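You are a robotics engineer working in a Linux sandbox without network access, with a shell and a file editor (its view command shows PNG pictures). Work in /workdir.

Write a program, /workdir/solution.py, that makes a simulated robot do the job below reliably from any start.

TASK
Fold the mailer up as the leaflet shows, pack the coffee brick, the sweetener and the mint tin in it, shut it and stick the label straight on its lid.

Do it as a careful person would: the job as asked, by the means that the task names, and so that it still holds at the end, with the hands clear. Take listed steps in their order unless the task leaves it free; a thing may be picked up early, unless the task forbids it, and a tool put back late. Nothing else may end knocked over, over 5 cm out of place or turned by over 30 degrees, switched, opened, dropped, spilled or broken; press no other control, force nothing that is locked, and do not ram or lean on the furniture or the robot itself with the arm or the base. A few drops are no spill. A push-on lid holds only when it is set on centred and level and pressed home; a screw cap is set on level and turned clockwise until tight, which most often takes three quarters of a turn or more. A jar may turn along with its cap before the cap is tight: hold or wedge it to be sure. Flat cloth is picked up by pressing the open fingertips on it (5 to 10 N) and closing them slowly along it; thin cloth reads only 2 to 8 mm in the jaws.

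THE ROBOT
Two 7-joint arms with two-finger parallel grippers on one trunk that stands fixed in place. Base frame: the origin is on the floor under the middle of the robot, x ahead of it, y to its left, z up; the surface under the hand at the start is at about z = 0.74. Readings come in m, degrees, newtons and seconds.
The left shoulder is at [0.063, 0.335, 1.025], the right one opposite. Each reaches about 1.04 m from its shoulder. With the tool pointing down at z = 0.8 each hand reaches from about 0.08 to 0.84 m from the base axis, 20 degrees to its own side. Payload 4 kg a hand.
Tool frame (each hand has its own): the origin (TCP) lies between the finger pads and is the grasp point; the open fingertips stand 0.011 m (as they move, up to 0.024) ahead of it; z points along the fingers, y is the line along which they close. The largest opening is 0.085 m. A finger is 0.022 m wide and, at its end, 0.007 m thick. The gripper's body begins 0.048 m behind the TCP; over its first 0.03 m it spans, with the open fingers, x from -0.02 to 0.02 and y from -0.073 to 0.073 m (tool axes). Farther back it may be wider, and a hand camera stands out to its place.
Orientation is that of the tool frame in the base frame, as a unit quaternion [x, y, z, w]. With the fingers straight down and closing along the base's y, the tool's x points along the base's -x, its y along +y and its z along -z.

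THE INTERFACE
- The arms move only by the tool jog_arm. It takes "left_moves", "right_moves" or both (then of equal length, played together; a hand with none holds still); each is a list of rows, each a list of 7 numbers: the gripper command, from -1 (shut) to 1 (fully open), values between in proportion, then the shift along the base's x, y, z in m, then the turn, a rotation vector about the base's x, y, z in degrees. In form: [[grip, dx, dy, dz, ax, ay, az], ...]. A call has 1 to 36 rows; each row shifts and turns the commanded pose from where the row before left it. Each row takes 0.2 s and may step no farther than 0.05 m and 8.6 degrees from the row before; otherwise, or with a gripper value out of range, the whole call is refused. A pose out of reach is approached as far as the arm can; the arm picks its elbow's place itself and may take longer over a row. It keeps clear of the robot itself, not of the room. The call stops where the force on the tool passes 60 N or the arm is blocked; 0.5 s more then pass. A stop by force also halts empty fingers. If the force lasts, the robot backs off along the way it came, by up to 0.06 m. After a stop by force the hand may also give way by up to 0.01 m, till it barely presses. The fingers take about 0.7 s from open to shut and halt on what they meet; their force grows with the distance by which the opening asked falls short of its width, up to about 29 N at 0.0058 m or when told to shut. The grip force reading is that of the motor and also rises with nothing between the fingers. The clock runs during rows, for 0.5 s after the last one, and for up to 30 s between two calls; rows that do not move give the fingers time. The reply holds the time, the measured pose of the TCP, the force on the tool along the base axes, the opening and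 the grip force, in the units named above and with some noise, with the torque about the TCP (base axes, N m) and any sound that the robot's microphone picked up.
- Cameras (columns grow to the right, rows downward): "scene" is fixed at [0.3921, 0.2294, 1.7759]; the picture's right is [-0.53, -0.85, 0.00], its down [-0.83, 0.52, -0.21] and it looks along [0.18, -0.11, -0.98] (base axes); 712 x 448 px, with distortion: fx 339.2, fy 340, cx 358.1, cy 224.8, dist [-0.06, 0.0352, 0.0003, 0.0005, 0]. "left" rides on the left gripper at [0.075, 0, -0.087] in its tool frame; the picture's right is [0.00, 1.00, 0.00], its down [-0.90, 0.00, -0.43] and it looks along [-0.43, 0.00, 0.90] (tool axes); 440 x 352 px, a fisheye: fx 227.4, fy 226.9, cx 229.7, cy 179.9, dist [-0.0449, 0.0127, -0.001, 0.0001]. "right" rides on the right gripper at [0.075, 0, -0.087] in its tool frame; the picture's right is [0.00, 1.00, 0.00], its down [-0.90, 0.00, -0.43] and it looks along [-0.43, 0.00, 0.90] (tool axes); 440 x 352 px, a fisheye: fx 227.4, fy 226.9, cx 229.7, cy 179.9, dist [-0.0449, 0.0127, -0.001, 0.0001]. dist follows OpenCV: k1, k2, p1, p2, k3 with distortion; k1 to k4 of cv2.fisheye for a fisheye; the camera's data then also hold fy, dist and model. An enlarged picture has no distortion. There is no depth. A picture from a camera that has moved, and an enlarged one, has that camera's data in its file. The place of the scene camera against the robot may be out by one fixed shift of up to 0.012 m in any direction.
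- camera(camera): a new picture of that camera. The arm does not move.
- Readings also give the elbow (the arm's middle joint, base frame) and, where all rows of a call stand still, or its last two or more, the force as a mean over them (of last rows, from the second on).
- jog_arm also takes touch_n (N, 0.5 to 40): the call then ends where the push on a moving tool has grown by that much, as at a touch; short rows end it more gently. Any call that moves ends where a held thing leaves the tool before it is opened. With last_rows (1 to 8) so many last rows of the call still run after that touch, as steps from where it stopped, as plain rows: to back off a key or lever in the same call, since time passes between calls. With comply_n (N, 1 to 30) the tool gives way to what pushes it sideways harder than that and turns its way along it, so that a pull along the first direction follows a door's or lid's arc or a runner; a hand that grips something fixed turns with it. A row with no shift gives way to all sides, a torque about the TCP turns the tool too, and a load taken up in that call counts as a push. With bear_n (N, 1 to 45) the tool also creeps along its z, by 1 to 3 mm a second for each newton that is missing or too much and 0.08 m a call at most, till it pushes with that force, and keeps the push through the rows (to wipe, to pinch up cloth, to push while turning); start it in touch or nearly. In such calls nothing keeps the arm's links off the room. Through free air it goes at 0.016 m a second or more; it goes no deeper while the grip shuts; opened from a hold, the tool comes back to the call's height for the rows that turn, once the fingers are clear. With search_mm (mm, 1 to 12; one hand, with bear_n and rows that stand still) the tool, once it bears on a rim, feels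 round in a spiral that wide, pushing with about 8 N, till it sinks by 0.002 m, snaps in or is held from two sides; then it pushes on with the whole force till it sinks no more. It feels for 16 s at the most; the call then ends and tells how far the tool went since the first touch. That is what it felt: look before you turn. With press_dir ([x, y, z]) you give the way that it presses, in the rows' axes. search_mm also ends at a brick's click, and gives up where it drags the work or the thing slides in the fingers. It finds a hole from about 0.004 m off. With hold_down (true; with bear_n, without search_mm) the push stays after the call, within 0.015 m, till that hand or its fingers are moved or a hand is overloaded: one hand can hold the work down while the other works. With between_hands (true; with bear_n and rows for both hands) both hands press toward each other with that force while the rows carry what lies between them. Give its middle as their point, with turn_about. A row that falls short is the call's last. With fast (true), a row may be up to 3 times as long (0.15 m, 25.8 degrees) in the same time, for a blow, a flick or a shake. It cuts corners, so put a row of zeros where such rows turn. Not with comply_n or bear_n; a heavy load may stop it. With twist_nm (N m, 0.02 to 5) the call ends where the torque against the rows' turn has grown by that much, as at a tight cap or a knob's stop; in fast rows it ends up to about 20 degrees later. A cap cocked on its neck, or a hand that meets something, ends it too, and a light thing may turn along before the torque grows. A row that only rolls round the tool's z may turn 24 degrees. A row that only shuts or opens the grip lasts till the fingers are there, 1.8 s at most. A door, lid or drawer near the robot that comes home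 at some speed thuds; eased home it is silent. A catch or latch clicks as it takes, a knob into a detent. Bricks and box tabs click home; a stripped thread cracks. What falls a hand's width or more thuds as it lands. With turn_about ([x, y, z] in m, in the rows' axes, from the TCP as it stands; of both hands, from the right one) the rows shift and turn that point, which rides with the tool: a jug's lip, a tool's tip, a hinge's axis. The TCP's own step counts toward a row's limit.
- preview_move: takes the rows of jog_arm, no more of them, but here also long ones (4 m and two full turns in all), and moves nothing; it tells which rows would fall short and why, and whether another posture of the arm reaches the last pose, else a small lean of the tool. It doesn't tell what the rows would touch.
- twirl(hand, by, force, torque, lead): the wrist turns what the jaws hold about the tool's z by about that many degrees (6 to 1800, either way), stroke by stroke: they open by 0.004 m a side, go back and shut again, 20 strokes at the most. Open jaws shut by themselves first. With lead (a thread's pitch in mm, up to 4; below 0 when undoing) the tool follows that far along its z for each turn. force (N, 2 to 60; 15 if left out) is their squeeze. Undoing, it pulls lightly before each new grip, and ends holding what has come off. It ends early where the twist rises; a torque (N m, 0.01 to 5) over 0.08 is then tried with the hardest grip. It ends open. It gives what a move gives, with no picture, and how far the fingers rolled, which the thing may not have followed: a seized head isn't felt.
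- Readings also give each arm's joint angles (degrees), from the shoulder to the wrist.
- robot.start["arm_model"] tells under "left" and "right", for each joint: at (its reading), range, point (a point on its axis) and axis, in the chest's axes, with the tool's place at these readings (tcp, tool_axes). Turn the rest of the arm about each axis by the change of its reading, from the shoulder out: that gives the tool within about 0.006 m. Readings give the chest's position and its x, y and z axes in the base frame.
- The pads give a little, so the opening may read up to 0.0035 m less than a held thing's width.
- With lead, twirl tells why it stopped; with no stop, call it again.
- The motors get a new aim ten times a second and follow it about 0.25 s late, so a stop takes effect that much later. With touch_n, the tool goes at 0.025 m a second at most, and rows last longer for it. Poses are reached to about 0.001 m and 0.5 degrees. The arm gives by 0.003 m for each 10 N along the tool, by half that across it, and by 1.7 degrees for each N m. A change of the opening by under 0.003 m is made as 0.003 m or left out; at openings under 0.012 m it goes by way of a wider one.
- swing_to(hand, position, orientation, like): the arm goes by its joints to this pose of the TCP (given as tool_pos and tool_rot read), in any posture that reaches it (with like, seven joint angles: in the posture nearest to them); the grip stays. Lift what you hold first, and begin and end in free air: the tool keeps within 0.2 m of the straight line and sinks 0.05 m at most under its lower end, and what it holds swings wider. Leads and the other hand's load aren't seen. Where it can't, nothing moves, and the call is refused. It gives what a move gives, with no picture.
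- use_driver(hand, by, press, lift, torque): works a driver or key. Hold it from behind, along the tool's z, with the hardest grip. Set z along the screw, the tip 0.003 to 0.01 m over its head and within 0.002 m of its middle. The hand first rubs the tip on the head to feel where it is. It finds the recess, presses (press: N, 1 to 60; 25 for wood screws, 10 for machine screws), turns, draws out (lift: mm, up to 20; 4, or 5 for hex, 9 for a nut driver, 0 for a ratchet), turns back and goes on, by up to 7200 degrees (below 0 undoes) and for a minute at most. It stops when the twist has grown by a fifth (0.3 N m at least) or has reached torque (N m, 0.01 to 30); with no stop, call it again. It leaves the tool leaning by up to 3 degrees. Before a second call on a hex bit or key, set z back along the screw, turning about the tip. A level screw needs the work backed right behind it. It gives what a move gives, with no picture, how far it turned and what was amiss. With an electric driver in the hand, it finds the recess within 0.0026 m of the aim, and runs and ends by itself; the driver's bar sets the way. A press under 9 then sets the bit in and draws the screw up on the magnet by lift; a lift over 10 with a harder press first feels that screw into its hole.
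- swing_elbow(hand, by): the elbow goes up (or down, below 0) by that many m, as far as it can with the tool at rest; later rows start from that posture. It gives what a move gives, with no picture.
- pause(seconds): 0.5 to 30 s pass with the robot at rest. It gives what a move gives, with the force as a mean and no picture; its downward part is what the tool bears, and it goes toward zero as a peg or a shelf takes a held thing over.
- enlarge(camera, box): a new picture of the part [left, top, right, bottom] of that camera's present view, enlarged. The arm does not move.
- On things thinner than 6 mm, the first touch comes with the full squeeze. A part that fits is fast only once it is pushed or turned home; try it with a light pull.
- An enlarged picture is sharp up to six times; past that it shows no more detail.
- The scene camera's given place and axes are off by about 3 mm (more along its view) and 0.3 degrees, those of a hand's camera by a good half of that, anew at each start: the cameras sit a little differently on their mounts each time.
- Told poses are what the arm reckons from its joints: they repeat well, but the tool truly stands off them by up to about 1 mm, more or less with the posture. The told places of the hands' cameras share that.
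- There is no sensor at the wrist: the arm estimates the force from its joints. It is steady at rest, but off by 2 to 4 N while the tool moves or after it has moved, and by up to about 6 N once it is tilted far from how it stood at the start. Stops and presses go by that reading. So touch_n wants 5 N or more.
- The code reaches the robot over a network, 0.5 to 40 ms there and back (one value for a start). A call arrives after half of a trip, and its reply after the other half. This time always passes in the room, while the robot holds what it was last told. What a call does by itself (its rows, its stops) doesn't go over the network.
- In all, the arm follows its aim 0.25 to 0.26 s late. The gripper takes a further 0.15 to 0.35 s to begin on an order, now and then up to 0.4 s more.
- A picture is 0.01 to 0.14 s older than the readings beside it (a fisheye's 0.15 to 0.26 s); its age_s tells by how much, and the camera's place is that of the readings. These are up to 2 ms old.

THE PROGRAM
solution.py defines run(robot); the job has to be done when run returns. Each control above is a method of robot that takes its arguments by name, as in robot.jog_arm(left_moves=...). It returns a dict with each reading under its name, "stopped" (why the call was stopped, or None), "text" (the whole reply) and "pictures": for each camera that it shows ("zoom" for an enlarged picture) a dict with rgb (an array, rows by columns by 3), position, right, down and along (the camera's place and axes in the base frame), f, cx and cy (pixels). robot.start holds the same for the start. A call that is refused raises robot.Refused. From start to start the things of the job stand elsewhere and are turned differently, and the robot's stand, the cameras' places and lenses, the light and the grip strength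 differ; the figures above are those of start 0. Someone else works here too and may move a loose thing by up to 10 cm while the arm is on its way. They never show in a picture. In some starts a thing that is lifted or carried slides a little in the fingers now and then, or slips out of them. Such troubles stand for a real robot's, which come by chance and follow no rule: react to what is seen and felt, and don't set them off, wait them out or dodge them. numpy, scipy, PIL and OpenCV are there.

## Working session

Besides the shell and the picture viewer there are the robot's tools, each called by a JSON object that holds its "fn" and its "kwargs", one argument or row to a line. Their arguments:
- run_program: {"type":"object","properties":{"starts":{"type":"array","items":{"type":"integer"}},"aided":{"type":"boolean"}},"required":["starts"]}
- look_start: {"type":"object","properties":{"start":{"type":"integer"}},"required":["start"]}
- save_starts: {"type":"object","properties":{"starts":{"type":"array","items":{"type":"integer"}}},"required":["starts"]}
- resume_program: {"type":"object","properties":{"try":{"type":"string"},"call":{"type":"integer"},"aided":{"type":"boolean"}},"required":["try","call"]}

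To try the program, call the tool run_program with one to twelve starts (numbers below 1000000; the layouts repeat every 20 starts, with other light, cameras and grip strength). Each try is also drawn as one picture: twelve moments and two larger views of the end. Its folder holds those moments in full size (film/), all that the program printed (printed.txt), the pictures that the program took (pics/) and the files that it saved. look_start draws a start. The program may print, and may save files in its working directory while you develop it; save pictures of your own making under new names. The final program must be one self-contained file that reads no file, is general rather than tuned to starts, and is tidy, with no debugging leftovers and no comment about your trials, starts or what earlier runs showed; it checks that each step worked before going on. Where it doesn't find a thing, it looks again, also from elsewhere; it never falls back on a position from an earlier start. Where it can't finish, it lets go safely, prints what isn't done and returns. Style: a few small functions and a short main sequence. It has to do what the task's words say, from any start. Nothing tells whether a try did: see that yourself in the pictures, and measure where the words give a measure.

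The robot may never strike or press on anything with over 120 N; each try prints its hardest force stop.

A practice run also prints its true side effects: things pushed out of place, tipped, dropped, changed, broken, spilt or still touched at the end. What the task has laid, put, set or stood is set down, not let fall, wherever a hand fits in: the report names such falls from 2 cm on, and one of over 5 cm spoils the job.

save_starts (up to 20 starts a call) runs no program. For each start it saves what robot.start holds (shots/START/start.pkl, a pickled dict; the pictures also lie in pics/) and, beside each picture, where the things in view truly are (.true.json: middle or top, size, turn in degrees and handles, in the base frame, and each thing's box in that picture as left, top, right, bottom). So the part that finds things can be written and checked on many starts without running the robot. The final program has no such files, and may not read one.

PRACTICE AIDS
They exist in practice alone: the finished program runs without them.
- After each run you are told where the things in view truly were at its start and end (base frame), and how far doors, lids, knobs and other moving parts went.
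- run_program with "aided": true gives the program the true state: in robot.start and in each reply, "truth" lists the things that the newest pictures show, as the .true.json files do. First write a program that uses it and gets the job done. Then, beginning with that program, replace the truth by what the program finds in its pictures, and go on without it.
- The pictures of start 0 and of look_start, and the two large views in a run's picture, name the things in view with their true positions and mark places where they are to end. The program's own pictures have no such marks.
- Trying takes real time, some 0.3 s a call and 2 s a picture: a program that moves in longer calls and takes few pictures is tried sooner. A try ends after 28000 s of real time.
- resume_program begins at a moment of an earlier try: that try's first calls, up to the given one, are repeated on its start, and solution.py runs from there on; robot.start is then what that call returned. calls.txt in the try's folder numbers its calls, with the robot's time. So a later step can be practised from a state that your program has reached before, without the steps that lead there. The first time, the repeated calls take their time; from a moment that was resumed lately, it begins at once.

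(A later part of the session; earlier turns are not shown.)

```bash
cd /workdir; cat src/d_steps.py | head -420
```

```text
# ---------------------------------------------------------------- placing the mailer

BLANK_AREA = [(-250, 250, -68, 68), (-195, 195, -135, 135), (-152, 152, 135, 260), (-90, 90, 260, 330)]
RIGHT_AREA = [(-250, 250, -68, 68), (-162, 162, -135, 135)]
LEFT_AREA = [(-250, 105, -68, 68), (-162, 105, -135, 135)]
FLAP_ROOM = [(-60, 130, 260, 400)]  # what the hands need round the card
RIGHT_ROOM = [(0, 300, -70, 70), (0, 215, -160, 160)]
LEFT_ROOM = [(-300, 195, -55, 55), (-215, 0, -160, 160)]
ACROSS = np.arange(-130, 141, 5)  # the ys at which both hands can work on the mailer
MIDDLE = np.array([0.0, 58.0, 0.0])  # of the smallest circle round the flat blank
NOTCH = np.array([173.3, 74.3, 0.0])  # a fingertip in the corner between an ear and a side wall


def survey(job):
    """Park the hands and find the table's edges, the blank, the label and the goods."""
    for hand in job.hands:
        hand.park().grip(0, wait=0)
    job.stand()
    scene = job.picture("scene")
    job.near, job.far = table_depth(scene)
    job.box = search_card(scene, BLANK, Frame(job.near + 200, 0, 0), 228, 180)
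    job.look()
    job.far = max(job.far, job.box.to_base(BLANK[:, :3])[:, 0].max())
    locate_label(job, scene, job.pictures[2])
    find_goods(job, scene, job.pictures[1])
    return True


def locate_label(job, *pictures):
    """Search for the label in these pictures, and then in new ones from other places."""
    centres = grid(np.arange(job.near, job.far, 8), np.arange(-560, -100, 8))
    places = [(300, -480, 270), (560, -330, 240), (400, -150, 270)]
    while (label := search_label(pictures, centres)) is None:
        if not places:
            raise Unfinished("the label does not show")
        job.right.reach(places.pop(0), tool(DOWN, -Y), speed=FAST)
        job.stand()
        pictures = job.picture("scene"), job.picture("right")
    job.label = label


def find_goods(job, *pictures):
    """Note where the unpacked goods lie, on the left of the feeder, and tell which of them show."""
    centres = grid(np.arange(job.near, job.far + 30, 10), np.arange(job.label.y + 130, 560, 10))
    found = {name: find_good(pictures, name, centres) for name in GOODS if name not in job.packed}
    found = {name: good for name, good in found.items() if good}
    job.goods.update(found)
    return found


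def crowding(job, frame, area):
    """How deep the goods, and above all the feeder, would lie in rectangles round a frame."""
    def depths(points, radius):
        x, y, _ = frame.from_base(np.reshape(points, (-1, 3))).T
        gaps = np.min([np.max([x0 - x, x - x1, y0 - y, y - y1], 0) for x0, x1, y0, y1 in area], 0)
        return np.maximum(0, radius - gaps)

    goods = [good.origin for good in job.goods.values()]
    return 20 * depths(job.label.to_base(FEEDER[::2, :3]), 18).max() + depths(goods, 45).sum()


def between(start, end, part):
    """A frame on the way from one to another; the shift is over before a long turn is."""
    yaw = start.yaw + part * (end.yaw - start.yaw)
    shift = min(1.0, part * (1 + abs(end.yaw - start.yaw) / 40))
    middle = (1 - shift) * start.to_base(MIDDLE) + shift * end.to_base(MIDDLE)
    x, y, _ = middle - turn(Z * yaw) @ MIDDLE
    return Frame(x, y, yaw)


def free_place(job, xs, ys, area, room=()):
    """The square place that disturbs the least, on the way there and once there."""
    yaw = job.box.yaw + (SQUARE - job.box.yaw + 270) % 360 - 270
    stops = 5 + int(abs(yaw - job.box.yaw) / 8)

    def cost(place):
        way = [between(job.box, place, part) for part in np.linspace(0, 1, stops)[1:-1]]
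        swept = np.max([crowding(job, frame, area) for frame in way])
        distance = np.linalg.norm(place.origin - job.box.origin)
        return crowding(job, place, [*area, *room]) + swept / 2 + distance / 15

    return min((Frame(x, y, yaw) for x in xs for y in ys), key=cost)


def lies_at(job, place, distance, angle):
    return np.linalg.norm(job.box.origin - place.origin) < distance and abs(job.box.yaw - place.yaw) < angle


def flap_line(job):
    """How far out the flat blank lies while its flap is within reach, and the ys that it may have."""
    x = max(job.near + 20, np.clip(job.far - 405, 350, 400))
    return x, np.arange(-120, 31 + 1.8 * max(0, 400 - x), 5)


def calibrate(job):
    """Correct the scene camera's place by how the hand cameras see the flat blank."""
    seen, support = fit_edges(job.pictures[:1], "card", BLANK, job.box, free_scale=True)
    true, hand_support = fit_edges(job.pictures[1:], "card", BLANK, job.box)
    if min(support, hand_support) > 0.25 and not job.calibrated:
        job.correction, job.box, job.calibrated = (seen, true), true, True


def cage_grip(job, place):
    """The hands' notches that allow the most of the turn to a place, and that part of the turn."""
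    wanted, options = place.yaw - job.box.yaw, []
    for signs in itertools.product((1, -1), (1, -1), (1,)):
        notches = {job.left: np.array(signs), job.right: np.array(signs) * (-1, -1, 1)}
        angle = wrap(job.box.yaw + bearing(NOTCH * signs))
        turned = np.clip(wanted, min(0, 15 - angle), max(0, 165 - angle))
        stretch = max(np.linalg.norm((job.box.to_base(NOTCH * sign) - hand.shoulder)[:2])
                      for hand, sign in notches.items())
        cost = abs(wanted - turned) + abs(angle + turned / 2 - 90) / 10 + 3 * max(0, stretch - 700)
        if 10 < angle < 170:
            options.append((cost, notches, turned / wanted if wanted else 1.0))
    return min(options, key=lambda option: option[0])[1:]


def cage_camera(job, hand, sign, end):
    """The side for a caging hand's camera: outside, unless the last joint cannot follow the turn so."""
    first, last = (pose_of(frame.to_base(NOTCH * sign), frame.axes @ tool(DOWN, X * sign))
                   for frame in (job.box, end))
    rolled = end.yaw - job.box.yaw - wrap(bearing(hand.wrist(last)) - bearing(hand.wrist(first)))
    midway = wrap(hand.roll(first) + rolled / 2)
    return X * sign * (1 if abs(midway) < max(90, 140 - abs(rolled) / 2) else -1)


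def slide_blank(job):
    """Cage the flat blank between two fingertips and slide it square before the robot."""
    x = job.near + (125 if job.near > 260 else 175)
    place = free_place(job, [x], ACROSS, BLANK_AREA)
    if job.calibrated and lies_at(job, place, 15, 4):
        return True
    notches, part = cage_grip(job, place)
    end = between(job.box, place, part)
    cameras = {hand: cage_camera(job, hand, sign, end) for hand, sign in notches.items()}

    def cage(frame, play, height, speed):
        for hand, sign in notches.items():
            tip = frame.to_base((NOTCH + (play, play, height)) * sign)
            hand.reach(tip, tool(hand.leaning(tip), frame.axes @ cameras[hand]), 0, speed)

    cage(job.box, 9, 110, FAST)
    if not job.look():
        return False
    calibrate(job)
    cage(job.box, 9, 10, 150)
    job.go()
    cage(job.box, 9, -0.7, 30)
    cage(job.box, -2.5, -0.7, 30)
    job.go()
    count = int(np.linalg.norm(place.origin - job.box.origin) / 10 + abs(place.yaw - job.box.yaw) / 3)
    for frame in [between(job.box, place, step) for step in np.linspace(0, part, count + 2)[1:]]:
        cage(frame, -2.5, -0.7, FAST)
    job.go()
    job.box = frame
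    for play, height in ((-2.5, 0.5), (9, 1), (9, 110)):
        cage(job.box, play, height, 120)
    job.look()
    return lies_at(job, place, 15, 4)


def pinches_card(hand):
    return 1.2 < hand.opening < 6.5


def carry(job, hand, place):
    """Take the mailer by its front wall and draw it over the table to a place."""
    if lies_at(job, place, 12, 2.5):
        return True
    other = job.other(hand).park()
    hand.release().rise(130).give_way(other).to((45, -68, 140), UPRIGHT, 60, FAST)
    if not job.look():
        return False
    hand.to((45, -67, 35)).grip(0)
    job.go()
    held = pinches_card(hand)
    if held:
        job.box = place
        hand.to((45, -66.5, 35), UPRIGHT, speed=90, wait=1)
    hand.grip(60, wait=1).rise(130)
    job.go()
    return held


def place_for_flap(job):
    x, ys = flap_line(job)
    return carry(job, job.left, free_place(job, [x], ys, BLANK_AREA, FLAP_ROOM))


def place_for_side(job, hand):
    xs = max(470, job.near + 120) + np.array([0, 30])
    space = (RIGHT_AREA, RIGHT_ROOM) if hand is job.right else (LEFT_AREA, LEFT_ROOM)
    find_goods(job, job.picture("scene"))
    return carry(job, job.other(hand), free_place(job, xs, ACROSS, *space))


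def place_for_lid(job):
    yaw = job.box.yaw + wrap(SQUARE - job.box.yaw)
    return carry(job, job.right, Frame(max(510, job.near + 130), 30, yaw))


def place_for_label(job):
    """Push the shut mailer out by its front wall if it has come too near for the right arm."""
    hand = job.left
    if job.box.x > 500:
        return True
    hand.to((0, -105, 140), (DOWN, AHEAD), 70, FAST)
    if not job.look():
        return False
    hand.to((0, -105, 25)).to((0, 515 - job.box.x - 78.7, 25), speed=60, wait=1)
    job.box = Frame(515, job.box.y, job.box.yaw)
    hand.to((0, -105, 25)).rise(140)
    job.look()
    return job.box.x > 500


# ---------------------------------------------------------------- folding

ON_FLOOR = (25, -5, 9), (-0.6, 0, -1)
ON_WALL = (104, -15, 62), (-0.62, 0, -1), 60, (8, 0)


def hold(job, hand, spot, along, gap=0, pull=(0, 0)):
    """Look at the mailer and hold it down at a spot, unless this hand does so already."""
    if hand.holds == spot:
        return
    hand.release().to(np.add(spot, (30, 0, 110 - spot[2] / 2)), (along, OUT), gap, FAST)
    if not job.look():
        raise Blocked("the mailer has been moved")
    hand.path([np.add(spot, (0, 0, 45)), np.add(spot, (0, 0, 5))])
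    job.go()
    free, aim = hand.force, np.add(spot, (1, -2, -16))
    hand.holds = spot
    hand.to(aim, speed=45, wait=1)
    job.go()
    hand.to(aim + (hand.force - free - (*pull, 32)) / (1.5, 1.5, 1.8), speed=45)
    job.go()


def pry(job, hand, edge, way, span, rise, newtons, lead=0):
    """Push on a free edge that lies `span` out from its crease, and raise it by friction."""
    start = np.array([*edge, 0.0]) + 17.3 * way
    hand.path([start + lead * way + 50 * Z, start + lead * way + 6 * Z, start + 4 * Z])
    hand.path([start - Z, start - 10 * way - Z], speed=30, wait=1)
    job.go()
    hand.wait(5)
    for z in np.linspace(0, rise, 5)[1:]:
        hand.to(start - (10 + span - np.sqrt(span ** 2 - z ** 2)) * way + z * Z, speed=20)
    job.bear(hand, newtons, -way)


def stand_up(job, hand, edge, way, span):
    """Pry a flat panel twice, as the first time only softens its crease, and push it upright."""
    pry(job, hand, edge, way, span, span / 2, 14)
    hand.to(hand.where + 25 * way, wait=1)
    job.go()
    hand.sync()
    pry(job, hand, edge, way, span, span * 0.67, 12)
    hand.path([hand.where - 15 * way + 3 * Z, (*edge, span * 0.73) - (span - 12) * way], speed=60)
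    job.go()
    hand.sync()


def behind(x, hinge, way, angle, radius):
    """Where a fingertip's side touches the back of a panel that is raised about a crease along x."""
    out = 11.3 + radius * cos(angle) + 1.2 * sin(angle)
    return x, hinge + way * out, 1.2 + radius * sin(angle) - 1.2 * cos(angle)


def crease_front_wall(job):
    """Raise the front wall and bend it far over, so that it springs back upright."""
    hand = job.left
    hand.to((25, -152, 110), (DOWN, AHEAD), 0, FAST)
    hold(job, job.right, (0, 45, 9), (-0.7, -0.1, -1), pull=(0, 3))
    stand_up(job, hand, (25, -135), -Y, 68.5)
    arc = [behind(x, -66.5, -1, angle, 52) for x, angle in ((50, 90), (70, 105), (70, 120), (70, 140))]
    hand.path(arc, 100).to(behind(70, -66.5, -1, 160, 52), speed=60, wait=25)
    hand.path(arc[::-1] + [(50, -110, 50), (50, -130, 140)])
    job.edges = np.vstack([PANELS, FLAT_LID, FLAT_FLAP])
    job.look()
    return job.sees_past((-80, -110, 0), (-40, -110, 0), (40, -110, 0), (80, -110, 0))


def crease_flap(job):
    """Stand the tuck flap up, to serve as a handle for the lid."""
    hand = job.right
    hand.to((45, 335, 130), ((-0.36, 0, -1), AHEAD), 0, FAST)
    hold(job, job.left, (20, 180, 9), (-0.7, 0, -1), pull=(0, -3))
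    stand_up(job, hand, (45, 328.5), Y, 63.5)
    arc = [behind(65, 265, 1, angle, 49) for angle in (90, 105, 120, 135)]
    hand.path(arc, 100, wait=4).path(arc[-2::-1] + [(65, 305, 50), (65, 305, 130)])
    job.edges = np.vstack([PANELS, FLAT_LID])
    job.look()
    return job.sees_past((-50, 322, 0), (-20, 322, 0), (20, 322, 0), (50, 322, 0))


def raise_lid(job):
    """Pinch the flap and swing the lid and the back wall up by it."""
    hand = job.right

    def swing_up(*angles):
        for lid, flap in angles:
            way = np.array([0, cos(flap), sin(flap)])
            point = (30, 66.5 + 198.5 * cos(lid), 1.2 + 198.5 * sin(lid)) + 35 * way
            hand.to(point, (-way, OUT), speed=110)

    hand.to((30, 275, 120), ((0, 0.18, -1), OUT), 85)
    hold(job, job.left, (200, 20, 9), (-0.6, 0, -1))
    hand.to((30, 275, 25)).grip(0).to((30, 263, 35), wait=2)
    job.go()
    if not pinches_card(hand):
        hand.grip(85).rise(120)
        return False
    swing_up((10, 100), (20, 100), (35, 100), (50, 100), (70, 100), (90, 103), (110, 112), (122, 115))
    hand.wait(15)
    swing_up((105, 105), (90, 92))
    hand.grip(85, wait=1).to((30, 95, 295)).to((20, 250, 290), ((-0.2, 0, -1), AHEAD), 0, FAST)
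    job.edges = PANELS
    job.look()
    return job.sees_past((-80, 255, 0), (-50, 255, 0), (50, 255, 0), (80, 255, 0))


def crease_back_wall(job):
    """Push the back wall far over the floor, so that it springs back upright with the lid."""
    hand = job.right
    hand.to((20, 250, 290), ((-0.2, 0, -1), AHEAD), 0, FAST)
    hold(job, job.left, (200, 20, 9), (-0.6, 0, -1))
    way_in = [(75, 130), (90, 130), (105, 130), (120, 130), (122, 90), (124, 52)]
    hand.to((20, 250, 130), speed=FAST).to((20, 160, 125))
    hand.path([behind(20, 66.5, 1, *place) for place in way_in], 120)
    hand.path([behind(20, 66.5, 1, angle, 52) for angle in (140, 152, 160, 165)], 30, wait=25)
    hand.path([behind(20, 66.5, 1, angle, 52) for angle in (140, 120, 100)], 120)
    hand.path([(20, 140, 60), (200, 170, 200)])
    job.look()
    return job.sees_past((0, 130, 0), (40, 130, 0), (80, 130, 0))


def fold_ears(job, hand):
    """Bend the two ears of one side far inward, so that they rest along the floor's edge."""
    def facing(end, angle):
        """The back ear is started low, by the fingertip, or its wall would tip it onto the card."""
        clear_of_lid = np.interp(angle, (30, 90), (-0.1, 0.35))
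        return (-0.45, -0.2, -1) if end < 0 else (-0.55, clear_of_lid, -1), OUT

    def sweep(end, angles, speed):
        for angle in angles:
            off = 11 + 4 * sin(angle)
            x, y = 100 + 50 * cos(angle) + off * sin(angle), 69 - 50 * sin(angle) + off * cos(angle)
            hand.to((x, end * y, 14), facing(end, angle), speed=speed)

    hand.to((230, -30, 130), UPRIGHT, 0, FAST)
    hold(job, job.other(hand), *ON_FLOOR)
    for end in (-1, 1):
        hand.to((200, end * 30, 110), facing(end, 0))
        hand.path([(190, end * 140, 110), (143, end * 140, 14), (143, end * 115, 14)])
        sweep(end, (0, 30, 60, 90, 110, 135, 162), 85)
        hand.wait(9)
        sweep(end, (135, 110, 90, 70), 110)
        hand.path([(150, end * 10, 40), (190, end * 10, 110)], 110)
    hand.to((200, 0, 130), UPRIGHT)
    job.look()
    side = hand.side
    return all(job.sees_past(*[(side * x, end * y, 35) for x, y in ((135, 78), (135, 88), (150, 90))])
               for end in (-1, 1))


def square_walls(job, hand):
    """Nudge the front and the back wall upright, so that the side wall can close over the ears."""
    hold(job, job.other(hand), *ON_FLOOR)
    hand.to((200, -60, 120), ((-0.3, 0, -1), OUT)).path([(75, -115, 110), (75, -115, 50)])
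    hand.to((75, -72, 50), speed=60, wait=3).path([(75, -115, 50), (75, -115, 120)])
    way_round = [(250, -20, 180), (220, 143, 180), (65, 143, 180)]
    hand.path(way_round, FAST).to((65, 58, 180), speed=70, wait=3).to((65, 143, 180))
    hand.path(way_round[1::-1], FAST)
    job.go()
    return True


def crease_inner_wall(job, hand):
    """Raise the inner wall's end and bend it over onto the outer wall."""
    hand.to((263, -8, 110), UPRIGHT, 0, FAST)
    hold(job, job.other(hand), *ON_FLOOR)
    pry(job, hand, (246, -8), X, 74, 47, 10)
    hand.path([hand.where - 15 * X, (195, -20, 45), (175, -20, 40), (135, -20, 40)], 60, wait=7)
    hand.path([(200, -20, 45), (235, -20, 45), (235, -20, 110)])
    job.edges = np.vstack([FRONT_WALL, side_edges(job, job.other(hand))])
    job.look(outline(INNER_FOOT, high=np.nan, sides=(hand.side,)))
    return job.sees_past(*[(hand.side * 232, y, 0) for y in (-45, -25, 25, 45)])


def side_edges(job, hand):
    """What shows of one side: its flat panels, or its wall once that stands."""
    if hand in job.walls:
        return outline(SIDE_WALL, high=71.5, sides=(hand.side,))
    return outline(*PANEL, sides=(hand.side,))


def raise_outer_wall(job, hand):
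    """Raise the outer wall against the ears."""
    hand.to((232, -18, 110), UPRIGHT, 0, FAST)
    hold(job, job.other(hand), *ON_FLOOR)
    pry(job, hand, (180, -18), X, 74, 48, 10, lead=35)
    hand.path([hand.where - 15 * X, (116, -18, 50)], 60, wait=7).path([(190, -18, 50), (230, -18, 120)])
    job.glance()
    return job.sees_past(*[(hand.side * 168, y, 0) for y in (-50, -25, 25, 50)])


def roll_inner_wall(job, hand):
    """Take both walls between the fingers, roll the inner one down and click its tabs home."""
    def straddle(wall, radius, offset, lean, gap, speed=60):
        finger = (103.2, 1.2) + radius * np.array([cos(wall), sin(wall)])
        finger += offset * np.array([-sin(wall), cos(wall)])
        x, z = finger + gap / 2 * np.array([-cos(lean), sin(lean)])
        hand.to((x, 0, z), (turn(Y * lean) @ (0, 0.4, -1), AHEAD), gap, speed)

    hold(job, job.other(hand), *ON_FLOOR)
    straddle(50, 110, -12, 50, 50, speed=150)
    for place in ((50, 70, -12, 50, 50), (50, 55, -9, 50, 50), (70, 55, -2, 50, 50), (87, 55, -2, 45, 50),
                  (87, 55, -2, 30, 50), (87, 55, -2, 15, 50), (87, 50, -2, 5, 50), (87, 38, -2, 0, 46),
                  (88, 28, -2, 0, 36), (90, 22, -2, 0, 24)):
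```

```bash
cd /workdir; cat src/d_steps.py | tail -n +420; cat src/z_debug.py; cat build.sh sm.sh lg.sh
```

```text
                  (88, 28, -2, 0, 36), (90, 22, -2, 0, 24)):
        straddle(*place)
    hand.wait(2).to((97, 0, 20), gap=16, speed=30, wait=4).to((99.5, 0, 20), gap=11, speed=30, wait=5)
    hand.to((99.5, 0, 5), speed=20, wait=3).grip(0, wait=3)
    job.clicks = 0
    job.go()
    for gap in (0, 13, 0, 0, 16, 0):
        if job.clicks < 2:
            hand.grip(gap, wait=11)
            job.bear(hand, 44, DOWN)
    hand.to((100, 0, 25), gap=30, speed=40, wait=2)
    job.go()
    hand.sync()
    hand.to((100, -20, 150))
    if job.clicks:
        job.walls.add(hand)
        job.edges = np.vstack([FRONT_WALL] + [side_edges(job, each) for each in job.hands])
    return job.clicks > 0


# ---------------------------------------------------------------- packing

LENGTHWISE = (((0, 0.4, -1), AHEAD), ((0, 0.15, -1), -AHEAD))
PACKING = {  # where the left hand lowers a good, the x that it slides it to, and the tool's facings
    "coffee brick": ((34, 2), 34, LENGTHWISE),
    "sweetener": ((-32, 2), -11, LENGTHWISE),
    "mint tin": ((-65, -4), -47, (UPRIGHT, ((-0.4, 0, -1), -OUT))),
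}


def choose_grip(job, name):
    """The tool's axes for picking a good up, and its facing for setting it down in the box."""
    hand, good, options = job.left, job.goods[name], []
    length, width, _ = GOODS[name]
    spins = np.arange(0, 360, 15) if length == width else good.yaw - job.box.yaw + np.array([90, -90])
    others = [each.origin for each in job.goods.values() if each is not good]
    for rank, facing in enumerate(PACKING[name][2]):
        for spin in spins:
            axes = turn(Z * spin) @ job.box.axes @ tool(*(hand.mirror * way for way in facing))
            poses = [pose_of(good.origin + z * Z, axes) for z in (7, 130)]
            reaches = np.array([np.linalg.norm(hand.wrist(pose)) for pose in poses])
            cost = 5 * np.sum(np.maximum(0, np.maximum(300 - reaches, reaches - 680)))
            cost += 10 * max(0, abs(hand.roll(poses[0])) - 145) + abs(wrap(spin)) / 5 + 40 * rank
            for finger, other in itertools.product((-42, 42), others):
                cost += 3 * max(0, 60 - np.linalg.norm(good.origin + finger * axes[:, 1] - other))
            options.append((cost, axes, facing))
    return min(options, key=lambda option: option[0])[1:]


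def locate_good(job, name):
    """Search for a good, from other places too."""
    places = [(380, 380, 270), (620, 230, 250), (480, 80, 300)]
    while name not in find_goods(job, job.picture("scene"), job.picture("left")):
        if not places:
            raise Blocked(f"the {name} does not show")
        place = places.pop(0)
        job.left.rise(place[2]).reach(place, tool(DOWN, Y), speed=FAST)
        job.stand()


def hover_over(job, name):
    """Bring the open hand over a good and find it from there; None if it does not show."""
    span = np.arange(-130, 131, 10)
    for _ in range(TRIES):
        axes, _ = choose_grip(job, name)
        last = job.goods[name]
        job.left.reach(last.origin + 130 * Z, axes, 80, FAST)
        job.stand()
        good = find_good([job.picture("left")], name, grid(last.x + span, last.y + span))
        if good is None:
            return None
        job.goods[name] = good
        if np.linalg.norm(good.origin - last.origin) < 25:
            return choose_grip(job, name)
    return None


def pick(job, name):
    """Take a good by its long sides; the facing to set it down with, or None if it is not held."""
    hand, grip = job.left, hover_over(job, name)
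    if grip is None:
        return None
    axes, facing = grip
    spot = job.goods[name].origin
    hand.reach(spot + 60 * Z, axes).reach(spot + 7 * Z, axes, speed=120).grip(0).rise(48, 100)
    job.go()
    if 15 < hand.opening < GOODS[name][1] + 8:
        return facing
    hand.reach(spot + 8 * Z, axes, speed=60).grip(85)
    return None


def put_back(job, name):
    """Set a good that is still in the hand down where it was taken from."""
    hand, spot = job.left, job.goods[name].origin
    if hand.gap == 0 and hand.opening > 15:
        axes, _ = choose_grip(job, name)
        hand.rise(110).reach(spot + 110 * Z, axes).reach(spot + 8 * Z, axes, speed=80).grip(85)
        job.go()


def set_down(job, name, facing):
    """Carry the held good low to the box and set it down, on whatever lies there if need be."""
    hand, ((x, y), slid, _) = job.left, PACKING[name]
    for points in ([(265, 0, 48)], [(170, -20, 102), (x, y - 25, 102), (x, y, 75)]):
        hand.to(points[0], facing).path(points[1:])
        job.go()
        if hand.opening < 15:
            return False
    free = hand.force[2]
    hand.to((x, y, 25), speed=80)
    job.go()
    if hand.force[2] < free + 8:
        hand.to((x, y, 10), speed=80).to((slid, y, 10), speed=50).to((slid, y, 9), wait=1)
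        job.go()
    held = hand.opening > 15
    hand.grip(hand.opening + 6, wait=1).rise(80).to((hand.where[0], y - 35, 130))
    job.go()
    return held


def pack(job, name):
    """Put a good in the box, beside those that are in."""
    job.right.park()
    job.left.release().rise(130).to((280, -40, 150), UPRIGHT, 80, FAST)
    job.look()
    locate_good(job, name)
    x, y, _ = job.box.from_base(job.goods[name].origin)
    if abs(x) > 95 or abs(y) > 66:
        try:
            facing = pick(job, name)
            if facing is None or not set_down(job, name, facing):
                return False
        except Blocked:
            put_back(job, name)
            raise
    job.packed[name] = job.goods.pop(name)
    return True


# ---------------------------------------------------------------- shutting

HINGE = np.array([66.5, 70.1])  # y and z of the lid's crease
LID_LENGTH, LID_TOP, LID_MIDDLE = 129.6, 71.3, 1.7


def fold_flap(job):
    """Bend the tuck flap down in front of the upright lid with one finger of the open hand."""
    hand = job.left

    def finger(*places):
        return [(0, y + 30, z - 6) for y, z in places]

    hand.rise(130).to((230, 0, 290), UPRIGHT, 60, FAST)
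    hold(job, job.right, *ON_WALL)
    hand.path([(200, 120, 290)] + finger((85, 290)), FAST).path(finger((80, 246)))
    hand.path(finger((58, 244), (42, 238), (28, 222), (20, 200), (20, 178), (24, 166)), 60, wait=3)
    hand.path(finger((18, 185), (18, 215), (18, 270)), 100).to((230, 0, 270), speed=FAST)
    job.look()
    return True


def fold_wing(job, hand):
    """Bend a lid wing right over onto the lid, so that it springs back square."""
    def push(*angles, speed):
        for angle in angles:
            heading, offset = (np.interp(angle, (0, 60, 160), ends) for ends in ((0, 10, 50), (8, 6, 4)))
            point = (92.5 + 48 * cos(angle) + offset * sin(angle),
                     66.5 - 48 * sin(angle) + offset * cos(angle), 130)
            hand.to(point, ((-cos(heading), sin(heading), -0.75), Z), speed=speed)

    hand.release().to((240, 0, 200), speed=FAST).to((240, 40, 200), ((-1, 0, -0.75), Z), 0)
    hold(job, job.other(hand), *ON_WALL)
    hand.path([(190, 100, 165), (143, 95, 130)])
    push(0, 20, 45, 70, 90, 120, 145, 165, 184, speed=80)
    hand.wait(3)
    push(160, 140, 115, 90, 75, speed=100)
    hand.to((220, -20, 190))
    job.look()
    return job.sees_past(*[(hand.side * 138, 66.5, z) for z in (125, 145, 165)])


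def lid_axes(angle):
    """The lid's way from its crease, and its outward normal, in y and z; shut is at angle 0."""
    return np.array([-cos(angle), sin(angle)]), np.array([sin(angle), cos(angle)])


def shut_lid(job):
    """Lower the lid with one finger while the other tucks the flap in behind the front wall."""
    hand = job.right

    def move(middle, across, gap, speed):
        along = np.array([across[1], -across[0]])
        hand.to((0, *(middle + 12.5 * along)), ((0, *along), OUT), gap, speed, wait=1)

    def lower(angle, radius, tilt, speed):
        way, normal = lid_axes(angle)
        across = np.array([cos(tilt), sin(tilt)])
        move(HINGE + radius * way + 1.2 * normal - 42 * across, across, 84, speed)

    def tuck(angle, flap, radius=48):
        way, normal = lid_axes(angle)
        down = 180 - angle + flap
        front = (HINGE + LID_LENGTH * way + radius * np.array([cos(down), sin(down)])
                 + 1.2 * np.array([sin(down), -cos(down)]))
        local = front - HINGE - 1.2 * normal
        back = HINGE + (local @ way - np.sqrt(82 ** 2 - (local @ normal) ** 2)) * way + 1.2 * normal
        move((front + back) / 2, unit(back - front), 82, 40)

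    hand.to((230, 0, 270), speed=FAST).to((230, 0, 270), UPRIGHT, 84)
    hold(job, job.left, *ON_WALL)
    hand.to((0, 42, 270), speed=FAST).to((0, 42, 200))
    for place in ((88, 122, 0), (78, 120, -3), (70, 118, -10), (60, 112, -18)):
        lower(*place, speed=60)
    for place in ((50, 55), (46, 70), (40, 90), (34, 104), (30, 109), (26, 109), (22, 107, 38)):
        tuck(*place)
    for angle, tilt in ((18, 0), (12, -4), (6, -7), (0, -10), (-4, -10), (-8, -10)):
        lower(angle, 56, tilt, 40)
    hand.wait(2).to((0, -35, 115))
    job.go()
    hand.rise(140).to((230, -20, 200), UPRIGHT, speed=FAST)
    job.left.release().rise(140).to((190, -20, 170), ((-1, 0, -1), OUT), speed=FAST)
    job.edges = np.vstack([job.edges, BACK_WALL])
    job.look()
    lid, over = (job.pictures[1].sample("card", job.box.to_base(grid((x,), (-45, -30, -15), z)))
                 for x, z in ((40, LID_TOP), (92, LID_TOP + 14)))
    return np.median(over) < 0.7 * np.median(lid)


# ---------------------------------------------------------------- labelling

SIDEWAYS = (-30, 60, 0, 105, -85, 75, -135)  # the right arm's joints with the fingers near level
PEEL = -15.8  # the y at which the label leaves the feeder; its front third stands free


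def label_grip(frame, out, over, slope, y=PEEL, z=LABEL_TOP):
    """Tip and axes of the right hand at the label's front corner, when that is bent up by a slope."""
    inward, normal = np.array([0, cos(slope), -sin(slope)]), np.array([0, sin(slope), cos(slope)])
    axes = tool(cos(55) * inward - sin(55) * X, -cos(55) * X - sin(55) * inward)
    return frame.to_base((28, y, z) - out * inward + over * normal), frame.axes @ axes


def find_label(job, *cameras):
    """Find the label on its feeder anew; False if it does not lie where it was last seen."""
    job.stand()
    pictures = [job.close_up(job.label.to_base(LABEL_TOP * Z), 130)] + list(map(job.picture, cameras))
    label, support = fit_edges(pictures, "light", LABEL, job.label)
    if support > SURE:
        job.label = label
        return True
    job.withdraw()
    locate_label(job, job.picture("scene"), job.picture("right"))
    return False


def take_label(job):
    """Pinch the label's free corner and peel it off the feeder."""
    hand = job.right
    if not find_label(job, "right"):
        return False
    tip, axes = label_grip(job.label, 50, 3, 35)
    hand.grip(52, wait=0).swing(tip + 60 * Z, axes, SIDEWAYS)
    if not find_label(job, "right"):
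        return False
    hand.reach(*label_grip(job.label, 50, 3, 35), speed=90).reach(*label_grip(job.label, 16, 3, 35), speed=80)
    job.go()
    free = hand.force[2]
    hand.grip(0, wait=0)
    for out, over in ((19, 6), (22, 12)):
        hand.reach(*label_grip(job.label, out, over, 35), speed=30)
    job.go()
    if not 0.15 < hand.opening < 3 or hand.force[2] < free - 10:
        hand.reach(*label_grip(job.label, 16, 3, 35), speed=30).grip(52)
        hand.reach(*label_grip(job.label, 50, 3, 35), speed=60).rise(180)
        return False
    hand.reach(*label_grip(job.label, 16, 0, 40, -10, 170), wait=2)
    job.go()
    return hand.opening > 0.15


def lay_label(job):
    """Let the label's far edge touch the lid, unroll the rest, and let go while it is pinned."""
    left, right = job.hands
    trail = 63.3  # the label's length behind the pinched third

    def grip(height, out=16, over=0):
        y = LID_MIDDLE + PEEL + trail - np.sqrt(trail ** 2 - min(height, 50) ** 2)
        return label_grip(job.box, out, over, 40, y, LID_TOP + height)

    left.to((150, 30, 170), ((-0.55, 0, -1), OUT), 0, FAST)
    right.swing(*grip(110), SIDEWAYS)
    job.look()
    if right.opening < 0.15:
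        raise Unfinished("the label has slipped out of the fingers")
    right.reach(*grip(70))
    for height in (50, 42, 35, 25, 15, 7):
        right.reach(*grip(height), speed=60)
    job.go()
    left.path([(35, 29, 120), (25, 29, 84)]).to((25, 29, 71), speed=40, wait=2)
    job.go()
    right.reach(*grip(7, 16, 3), gap=12, wait=3).reach(*grip(7, 50, 3), speed=40)
    right.reach(*grip(45, 45), speed=100).reach(*grip(130))
    job.go()
    left.rise(100)
    return True


def press_label(job):
    """Press the label on, row by row, and see that it lies straight."""
    hand = job.left
    job.right.park()
    hand.to((25, 29, 100), UPRIGHT)
    job.go()
    for gap, depth, xs in ((0, 6, (0, 32, -32)), (57, 10.5, (-32, 0, 32))):
        hand.to((xs[0], LID_MIDDLE, LID_TOP + 14), gap=gap, wait=3)
        for x in xs:
            hand.path([(x, LID_MIDDLE, LID_TOP + 10), (x, LID_MIDDLE, LID_TOP + 2)], 100)
            hand.to((x, LID_MIDDLE, LID_TOP - depth), speed=40, wait=2).rise(LID_TOP + 10, 60)
    hand.park()
    job.look()
    edges = outline(LABEL_EDGES, low=LID_TOP, high=LID_TOP)
    label, support = fit_edges(job.pictures, "light", edges, job.box)
    if support < SURE or abs(label.yaw - job.box.yaw) > 5:
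        raise Unfinished("the label does not show straight on the lid")
    return True


# ---------------------------------------------------------------- the job

def attempt(job, placing, step, *arguments):
    """Do a step until its check holds; before each new try, look afresh and place the mailer again."""
    trouble = None
    for _ in range(2 * TRIES if step in (slide_blank, pack) else TRIES):
        try:
            if trouble:
                job.withdraw()
                job.look()
                if placing[0] is not step:
                    attempt(job, placing, *placing)
            if step(job, *arguments):
                return
            trouble = "its check failed"
        except Blocked as blocked:
            trouble = str(blocked)
    raise Unfinished(trouble)


def plan(job):
    """The steps in the leaflet's order, each after the one that places the mailer for it."""
    stages = [[(survey,)], [(slide_blank,), (crease_front_wall,)],
              [(place_for_flap,), (crease_flap,), (raise_lid,), (crease_back_wall,)]]
    for hand in (job.right, job.left):
        stages.append([(step, hand) for step in (place_for_side, fold_ears, square_walls,
                                                 crease_inner_wall, raise_outer_wall, roll_inner_wall)])
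    stages += [[(pack, name)] for name in PACKING]
    stages.append([(place_for_lid,), (fold_flap,), (fold_wing, job.left), (fold_wing, job.right)])
    stages += [[(step,)] for step in (shut_lid, place_for_label, take_label, lay_label, press_label)]
    return [(stage[0], *step) for stage in stages for step in stage]


def give_up(job, steps, trouble):
    """Say what is left, take the hands away and open them."""
    print(f"Not done: {', '.join(step[1].__name__ for step in steps)} ({trouble})")
    with contextlib.suppress(Blocked):
        job.withdraw()
        for hand in job.hands:
            hand.grip(85)
        job.go()


def run(robot):
    job = Job(robot)
    steps = plan(job)
    try:
        while steps:
            attempt(job, *steps[0])
            steps.pop(0)
    except (Unfinished, Blocked) as trouble:
        give_up(job, steps, trouble)


# ================================================================ DEBUG LAYER
import pickle, os, traceback
from PIL import Image
np.set_printoptions(precision=1, suppress=True, linewidth=200)
LOG = open('log.txt', 'w')
def log(*a): LOG.write(' '.join(map(str, a)) + '\n'); LOG.flush()
S = dict(n=0, T={}, now={}, looks=0)
def f0(v): return ','.join('%.0f' % e for e in v)
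def ab(n): return 'lid' if n == 'mailer lid' else ''.join(w[0] for w in n.split()[1:])
def note(r):
    t = r.get('truth')
    if t and r.get('pictures'):
        for x in (t if isinstance(t, list) else t['things']):
            o = S['T'].get(x['name'])
            if o and x['name'] in ('coffee brick', 'sweetener', 'mint tin', 'label feeder') and np.linalg.norm(np.subtract(o['centre'], x['centre'])) > 0.015:
                log('   MOVED', x['name'], f0(np.multiply(o['centre'], 1000)), '->', f0(np.multiply(x['centre'], 1000)), x['yaw'], x['tilt'])
            S['T'][x['name']] = x; S['now'][x['name']] = x
def terr(f, name, m=360):
    t = S['T'].get(name)
    if t is None or f is None: return '%s: %s' % (name, f and f0((f.x, f.y, f.yaw)))
    return 'err %.1f,%.1f,%.1f' % (f.x - t['centre'][0] * 1000, f.y - t['centre'][1] * 1000, (f.yaw - t['yaw'] + m / 2) % m - m / 2)
def angles(): return ' '.join('%s=%.0f' % (ab(n), t['now']) for n, t in sorted(S['now'].items()) if 'now' in t and n.startswith('mailer') and abs(t['now']) > 2.5)
def hs(job, hands=None):
    return ' | '.join('%s %s e%s F%s o%.1f j%s' % (h.name[0], f0(h.where), f0((h.pose[:3] - h.aim[:3]) @ job.box.axes * h.mirror), f0(h.force), h.opening, f0(h.reading('joint angles'))) for h in hands or job.hands)
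_call = Job.call
def call(job, control, **a):
    S['n'] += 1
    r = _call(job, control, **a); note(r)
    for l in r['text'].split('\n'):
        if 'out of reach' in l or 'heard' in l: log('   TEXT #%d' % S['n'], l.replace('out of reach, approached as far as the arm can', 'SHORT').replace(' (1 is at the shoulder)', '')[:230])
    if r.get('stopped'): log('   STOP #%d' % S['n'], r['stopped'][:110])
    if control == 'swing_to': log('   swing #%d t=%.0f' % (S['n'], r['clock']), f0(r[a['hand'] + '_joint angles']))
    return r
Job.call = call
_go = Job.go
def go(job, **o):
    hands = [h for h in job.hands if h.queue]
    _go(job, **o)
    if hands: log('    . #%d t=%.0f' % (S['n'], job.readings['clock']), hs(job, hands))
Job.go = go
_fit = fit_edges
def fit_edges(*a, **k):
    f, q = _fit(*a, **k); S['q'] = q; return f, q
_look = Job.look
def look(job, *a):
    S['now'] = {}
    try: return _look(job, *a)
    finally:
        S['looks'] += 1
        log('  look%d #%d t=%.0f' % (S['looks'], S['n'], job.readings['clock']), f0((job.box.x, job.box.y, job.box.yaw)), terr(job.box, 'mailer'), 'q=%.2f' % S['q'], angles())
        pickle.dump(dict(pics=[p.data for p in job.pictures], corr=[(c.x, c.y, c.yaw, c.scale) for c in job.correction], box=(job.box.x, job.box.y, job.box.yaw), edges=job.edges, T=S['T'], arms=[h.forearm() for h in job.hands]), open('look%02d.pkl' % S['looks'], 'wb'))
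Job.look = look
_sees = Job.sees_past
def sees(job, *pts):
    r = _sees(job, *pts); log('  sees', r, *[' '.join('%.1f' % v for v in p.sample('card', job.box.to_base(pts))) + ' |' for p in job.pictures]); return r
Job.sees_past = sees
_cal = calibrate
def calibrate(job):
    _cal(job); a, b = job.correction; log('  calib', job.calibrated, f0((a.x - b.x, a.y - b.y)), '%.2f %.4f' % (a.yaw - b.yaw, a.scale), terr(job.box, 'mailer'))
_fg = find_good
def find_good(p, name, area):
    f = _fg(p, name, area); log('  good', name, f and f0((f.x, f.y)), terr(f, name, 180)); return f
_fl = find_label
def find_label(job, *c):
    r = _fl(job, *c); log('  label', r, terr(job.label, 'label'), 'q=%.2f' % S['q']); return r
FR = lambda f: f and (f.x, f.y, f.yaw, f.scale)
UF = lambda t: t and Frame(*t)
def save(job, k):
    pickle.dump(dict(n=S['n'], scene=job.scene.data, corr=list(map(FR, job.correction)), box=FR(job.box), label=FR(job.label), goods={k: FR(v) for k, v in job.goods.items()}, packed=list(job.packed), edges=job.edges, near=job.near, far=job.far, cal=job.calibrated, walls=[h.name for h in job.walls],
                     hands=[(h.gap, h.holds, h.queue, h.aim) for h in job.hands], T=S['T']), open('state%02d.pkl' % k, 'wb'))
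def load(robot, path):
    d = pickle.load(open(path, 'rb'))
    robot.start['pictures'] = dict(scene=d['scene'])
    job = Job(robot)
    job.correction = tuple(map(UF, d['corr'])); job.box = UF(d['box']); job.label = UF(d['label']); job.goods = {k: UF(v) for k, v in d['goods'].items()}
    job.packed = dict.fromkeys(d.get('packed', ()))
    job.edges, job.near, job.far, job.calibrated = d['edges'], d['near'], d['far'], d['cal']; job.walls = {h for h in job.hands if h.name in d['walls']}
    for h, v in zip(job.hands, d['hands']): h.gap, h.holds, h.queue, h.aim = v
    S['n'], S['T'] = d['n'], d['T']
    return job
def run(robot):
    job = load(robot, RESUME % FIRST) if RESUME else Job(robot)
    if not RESUME: note(robot.start)
    try:
        for k, (placing, step, *args) in enumerate(plan(job)):
            if k < FIRST: continue
            if k > LAST: break
            save(job, k); S['k'] = k
            attempt(job, placing, step, *args)
            if step is survey: log('  near %.0f far %.0f label' % (job.near, job.far), terr(job.label, 'label'))
        EXTRA(job)
        log('END t=%.0f' % job.readings['clock'])
    except (Unfinished, Blocked) as e: log('UNFINISHED', e)
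    except Exception: log(traceback.format_exc())
    save(job, 99)
def logged(step):
    def inner(job, *a):
        log('== %d %s %s #%d t=%.0f' % (S['k'], step.__name__, ' '.join(getattr(x, 'name', str(x)) for x in a), S['n'], job.readings['clock']))
        S['tries'] = S.get('tries', 0) + 1 if S.get('last') == S['k'] else 1; S['last'] = S['k']
        if S['tries'] > DEBUG_TRIES + 2 * (step.__name__ in ('slide_blank', 'pack')): raise Unfinished('debug tries')
        try: r = step(job, *a)
        except Blocked as e: log('  BLOCKED', str(e)[:150], hs(job)); raise
        if not r: log('  FAILED')
        return r
    inner.__name__ = step.__name__
    return inner
for _n in 'survey slide_blank crease_front_wall place_for_flap crease_flap raise_lid crease_back_wall place_for_side fold_ears square_walls crease_inner_wall raise_outer_wall roll_inner_wall pack place_for_lid fold_flap fold_wing shut_lid place_for_label take_label lay_label press_label'.split(): globals()[_n] = logged(globals()[_n])
def EXTRA(job): pass
RESUME, FIRST, LAST, DEBUG_TRIES = None, 0, 99, 3
#!/bin/bash
# build.sh            -> clean program;  build.sh 'python lines' -> with debug layer
cd /workdir; cat src/a_base.py src/b_vision.py src/c_arms.py src/d_steps.py > solution.py
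if [ $# -gt 0 ]; then cat src/z_debug.py >> solution.py; printf '%s\n' "$@" >> solution.py; fi
python3 -m py_compile solution.py && wc -l solution.py
#!/bin/bash
for d in runs/$1_start*; do echo "#### $d"; awk '/^==/{s=$2" "$3" "$4} /FAILED|BLOCKED|UNFIN|END|Trace|Error|SHORT|limit|blocked/{print s" :: "$0}' $d/log.txt | cut -c1-170; done
#!/bin/bash
grep -v '^    \. \|sees True\|  good ' runs/$1/log.txt | cut -c1-${2:-170}
```

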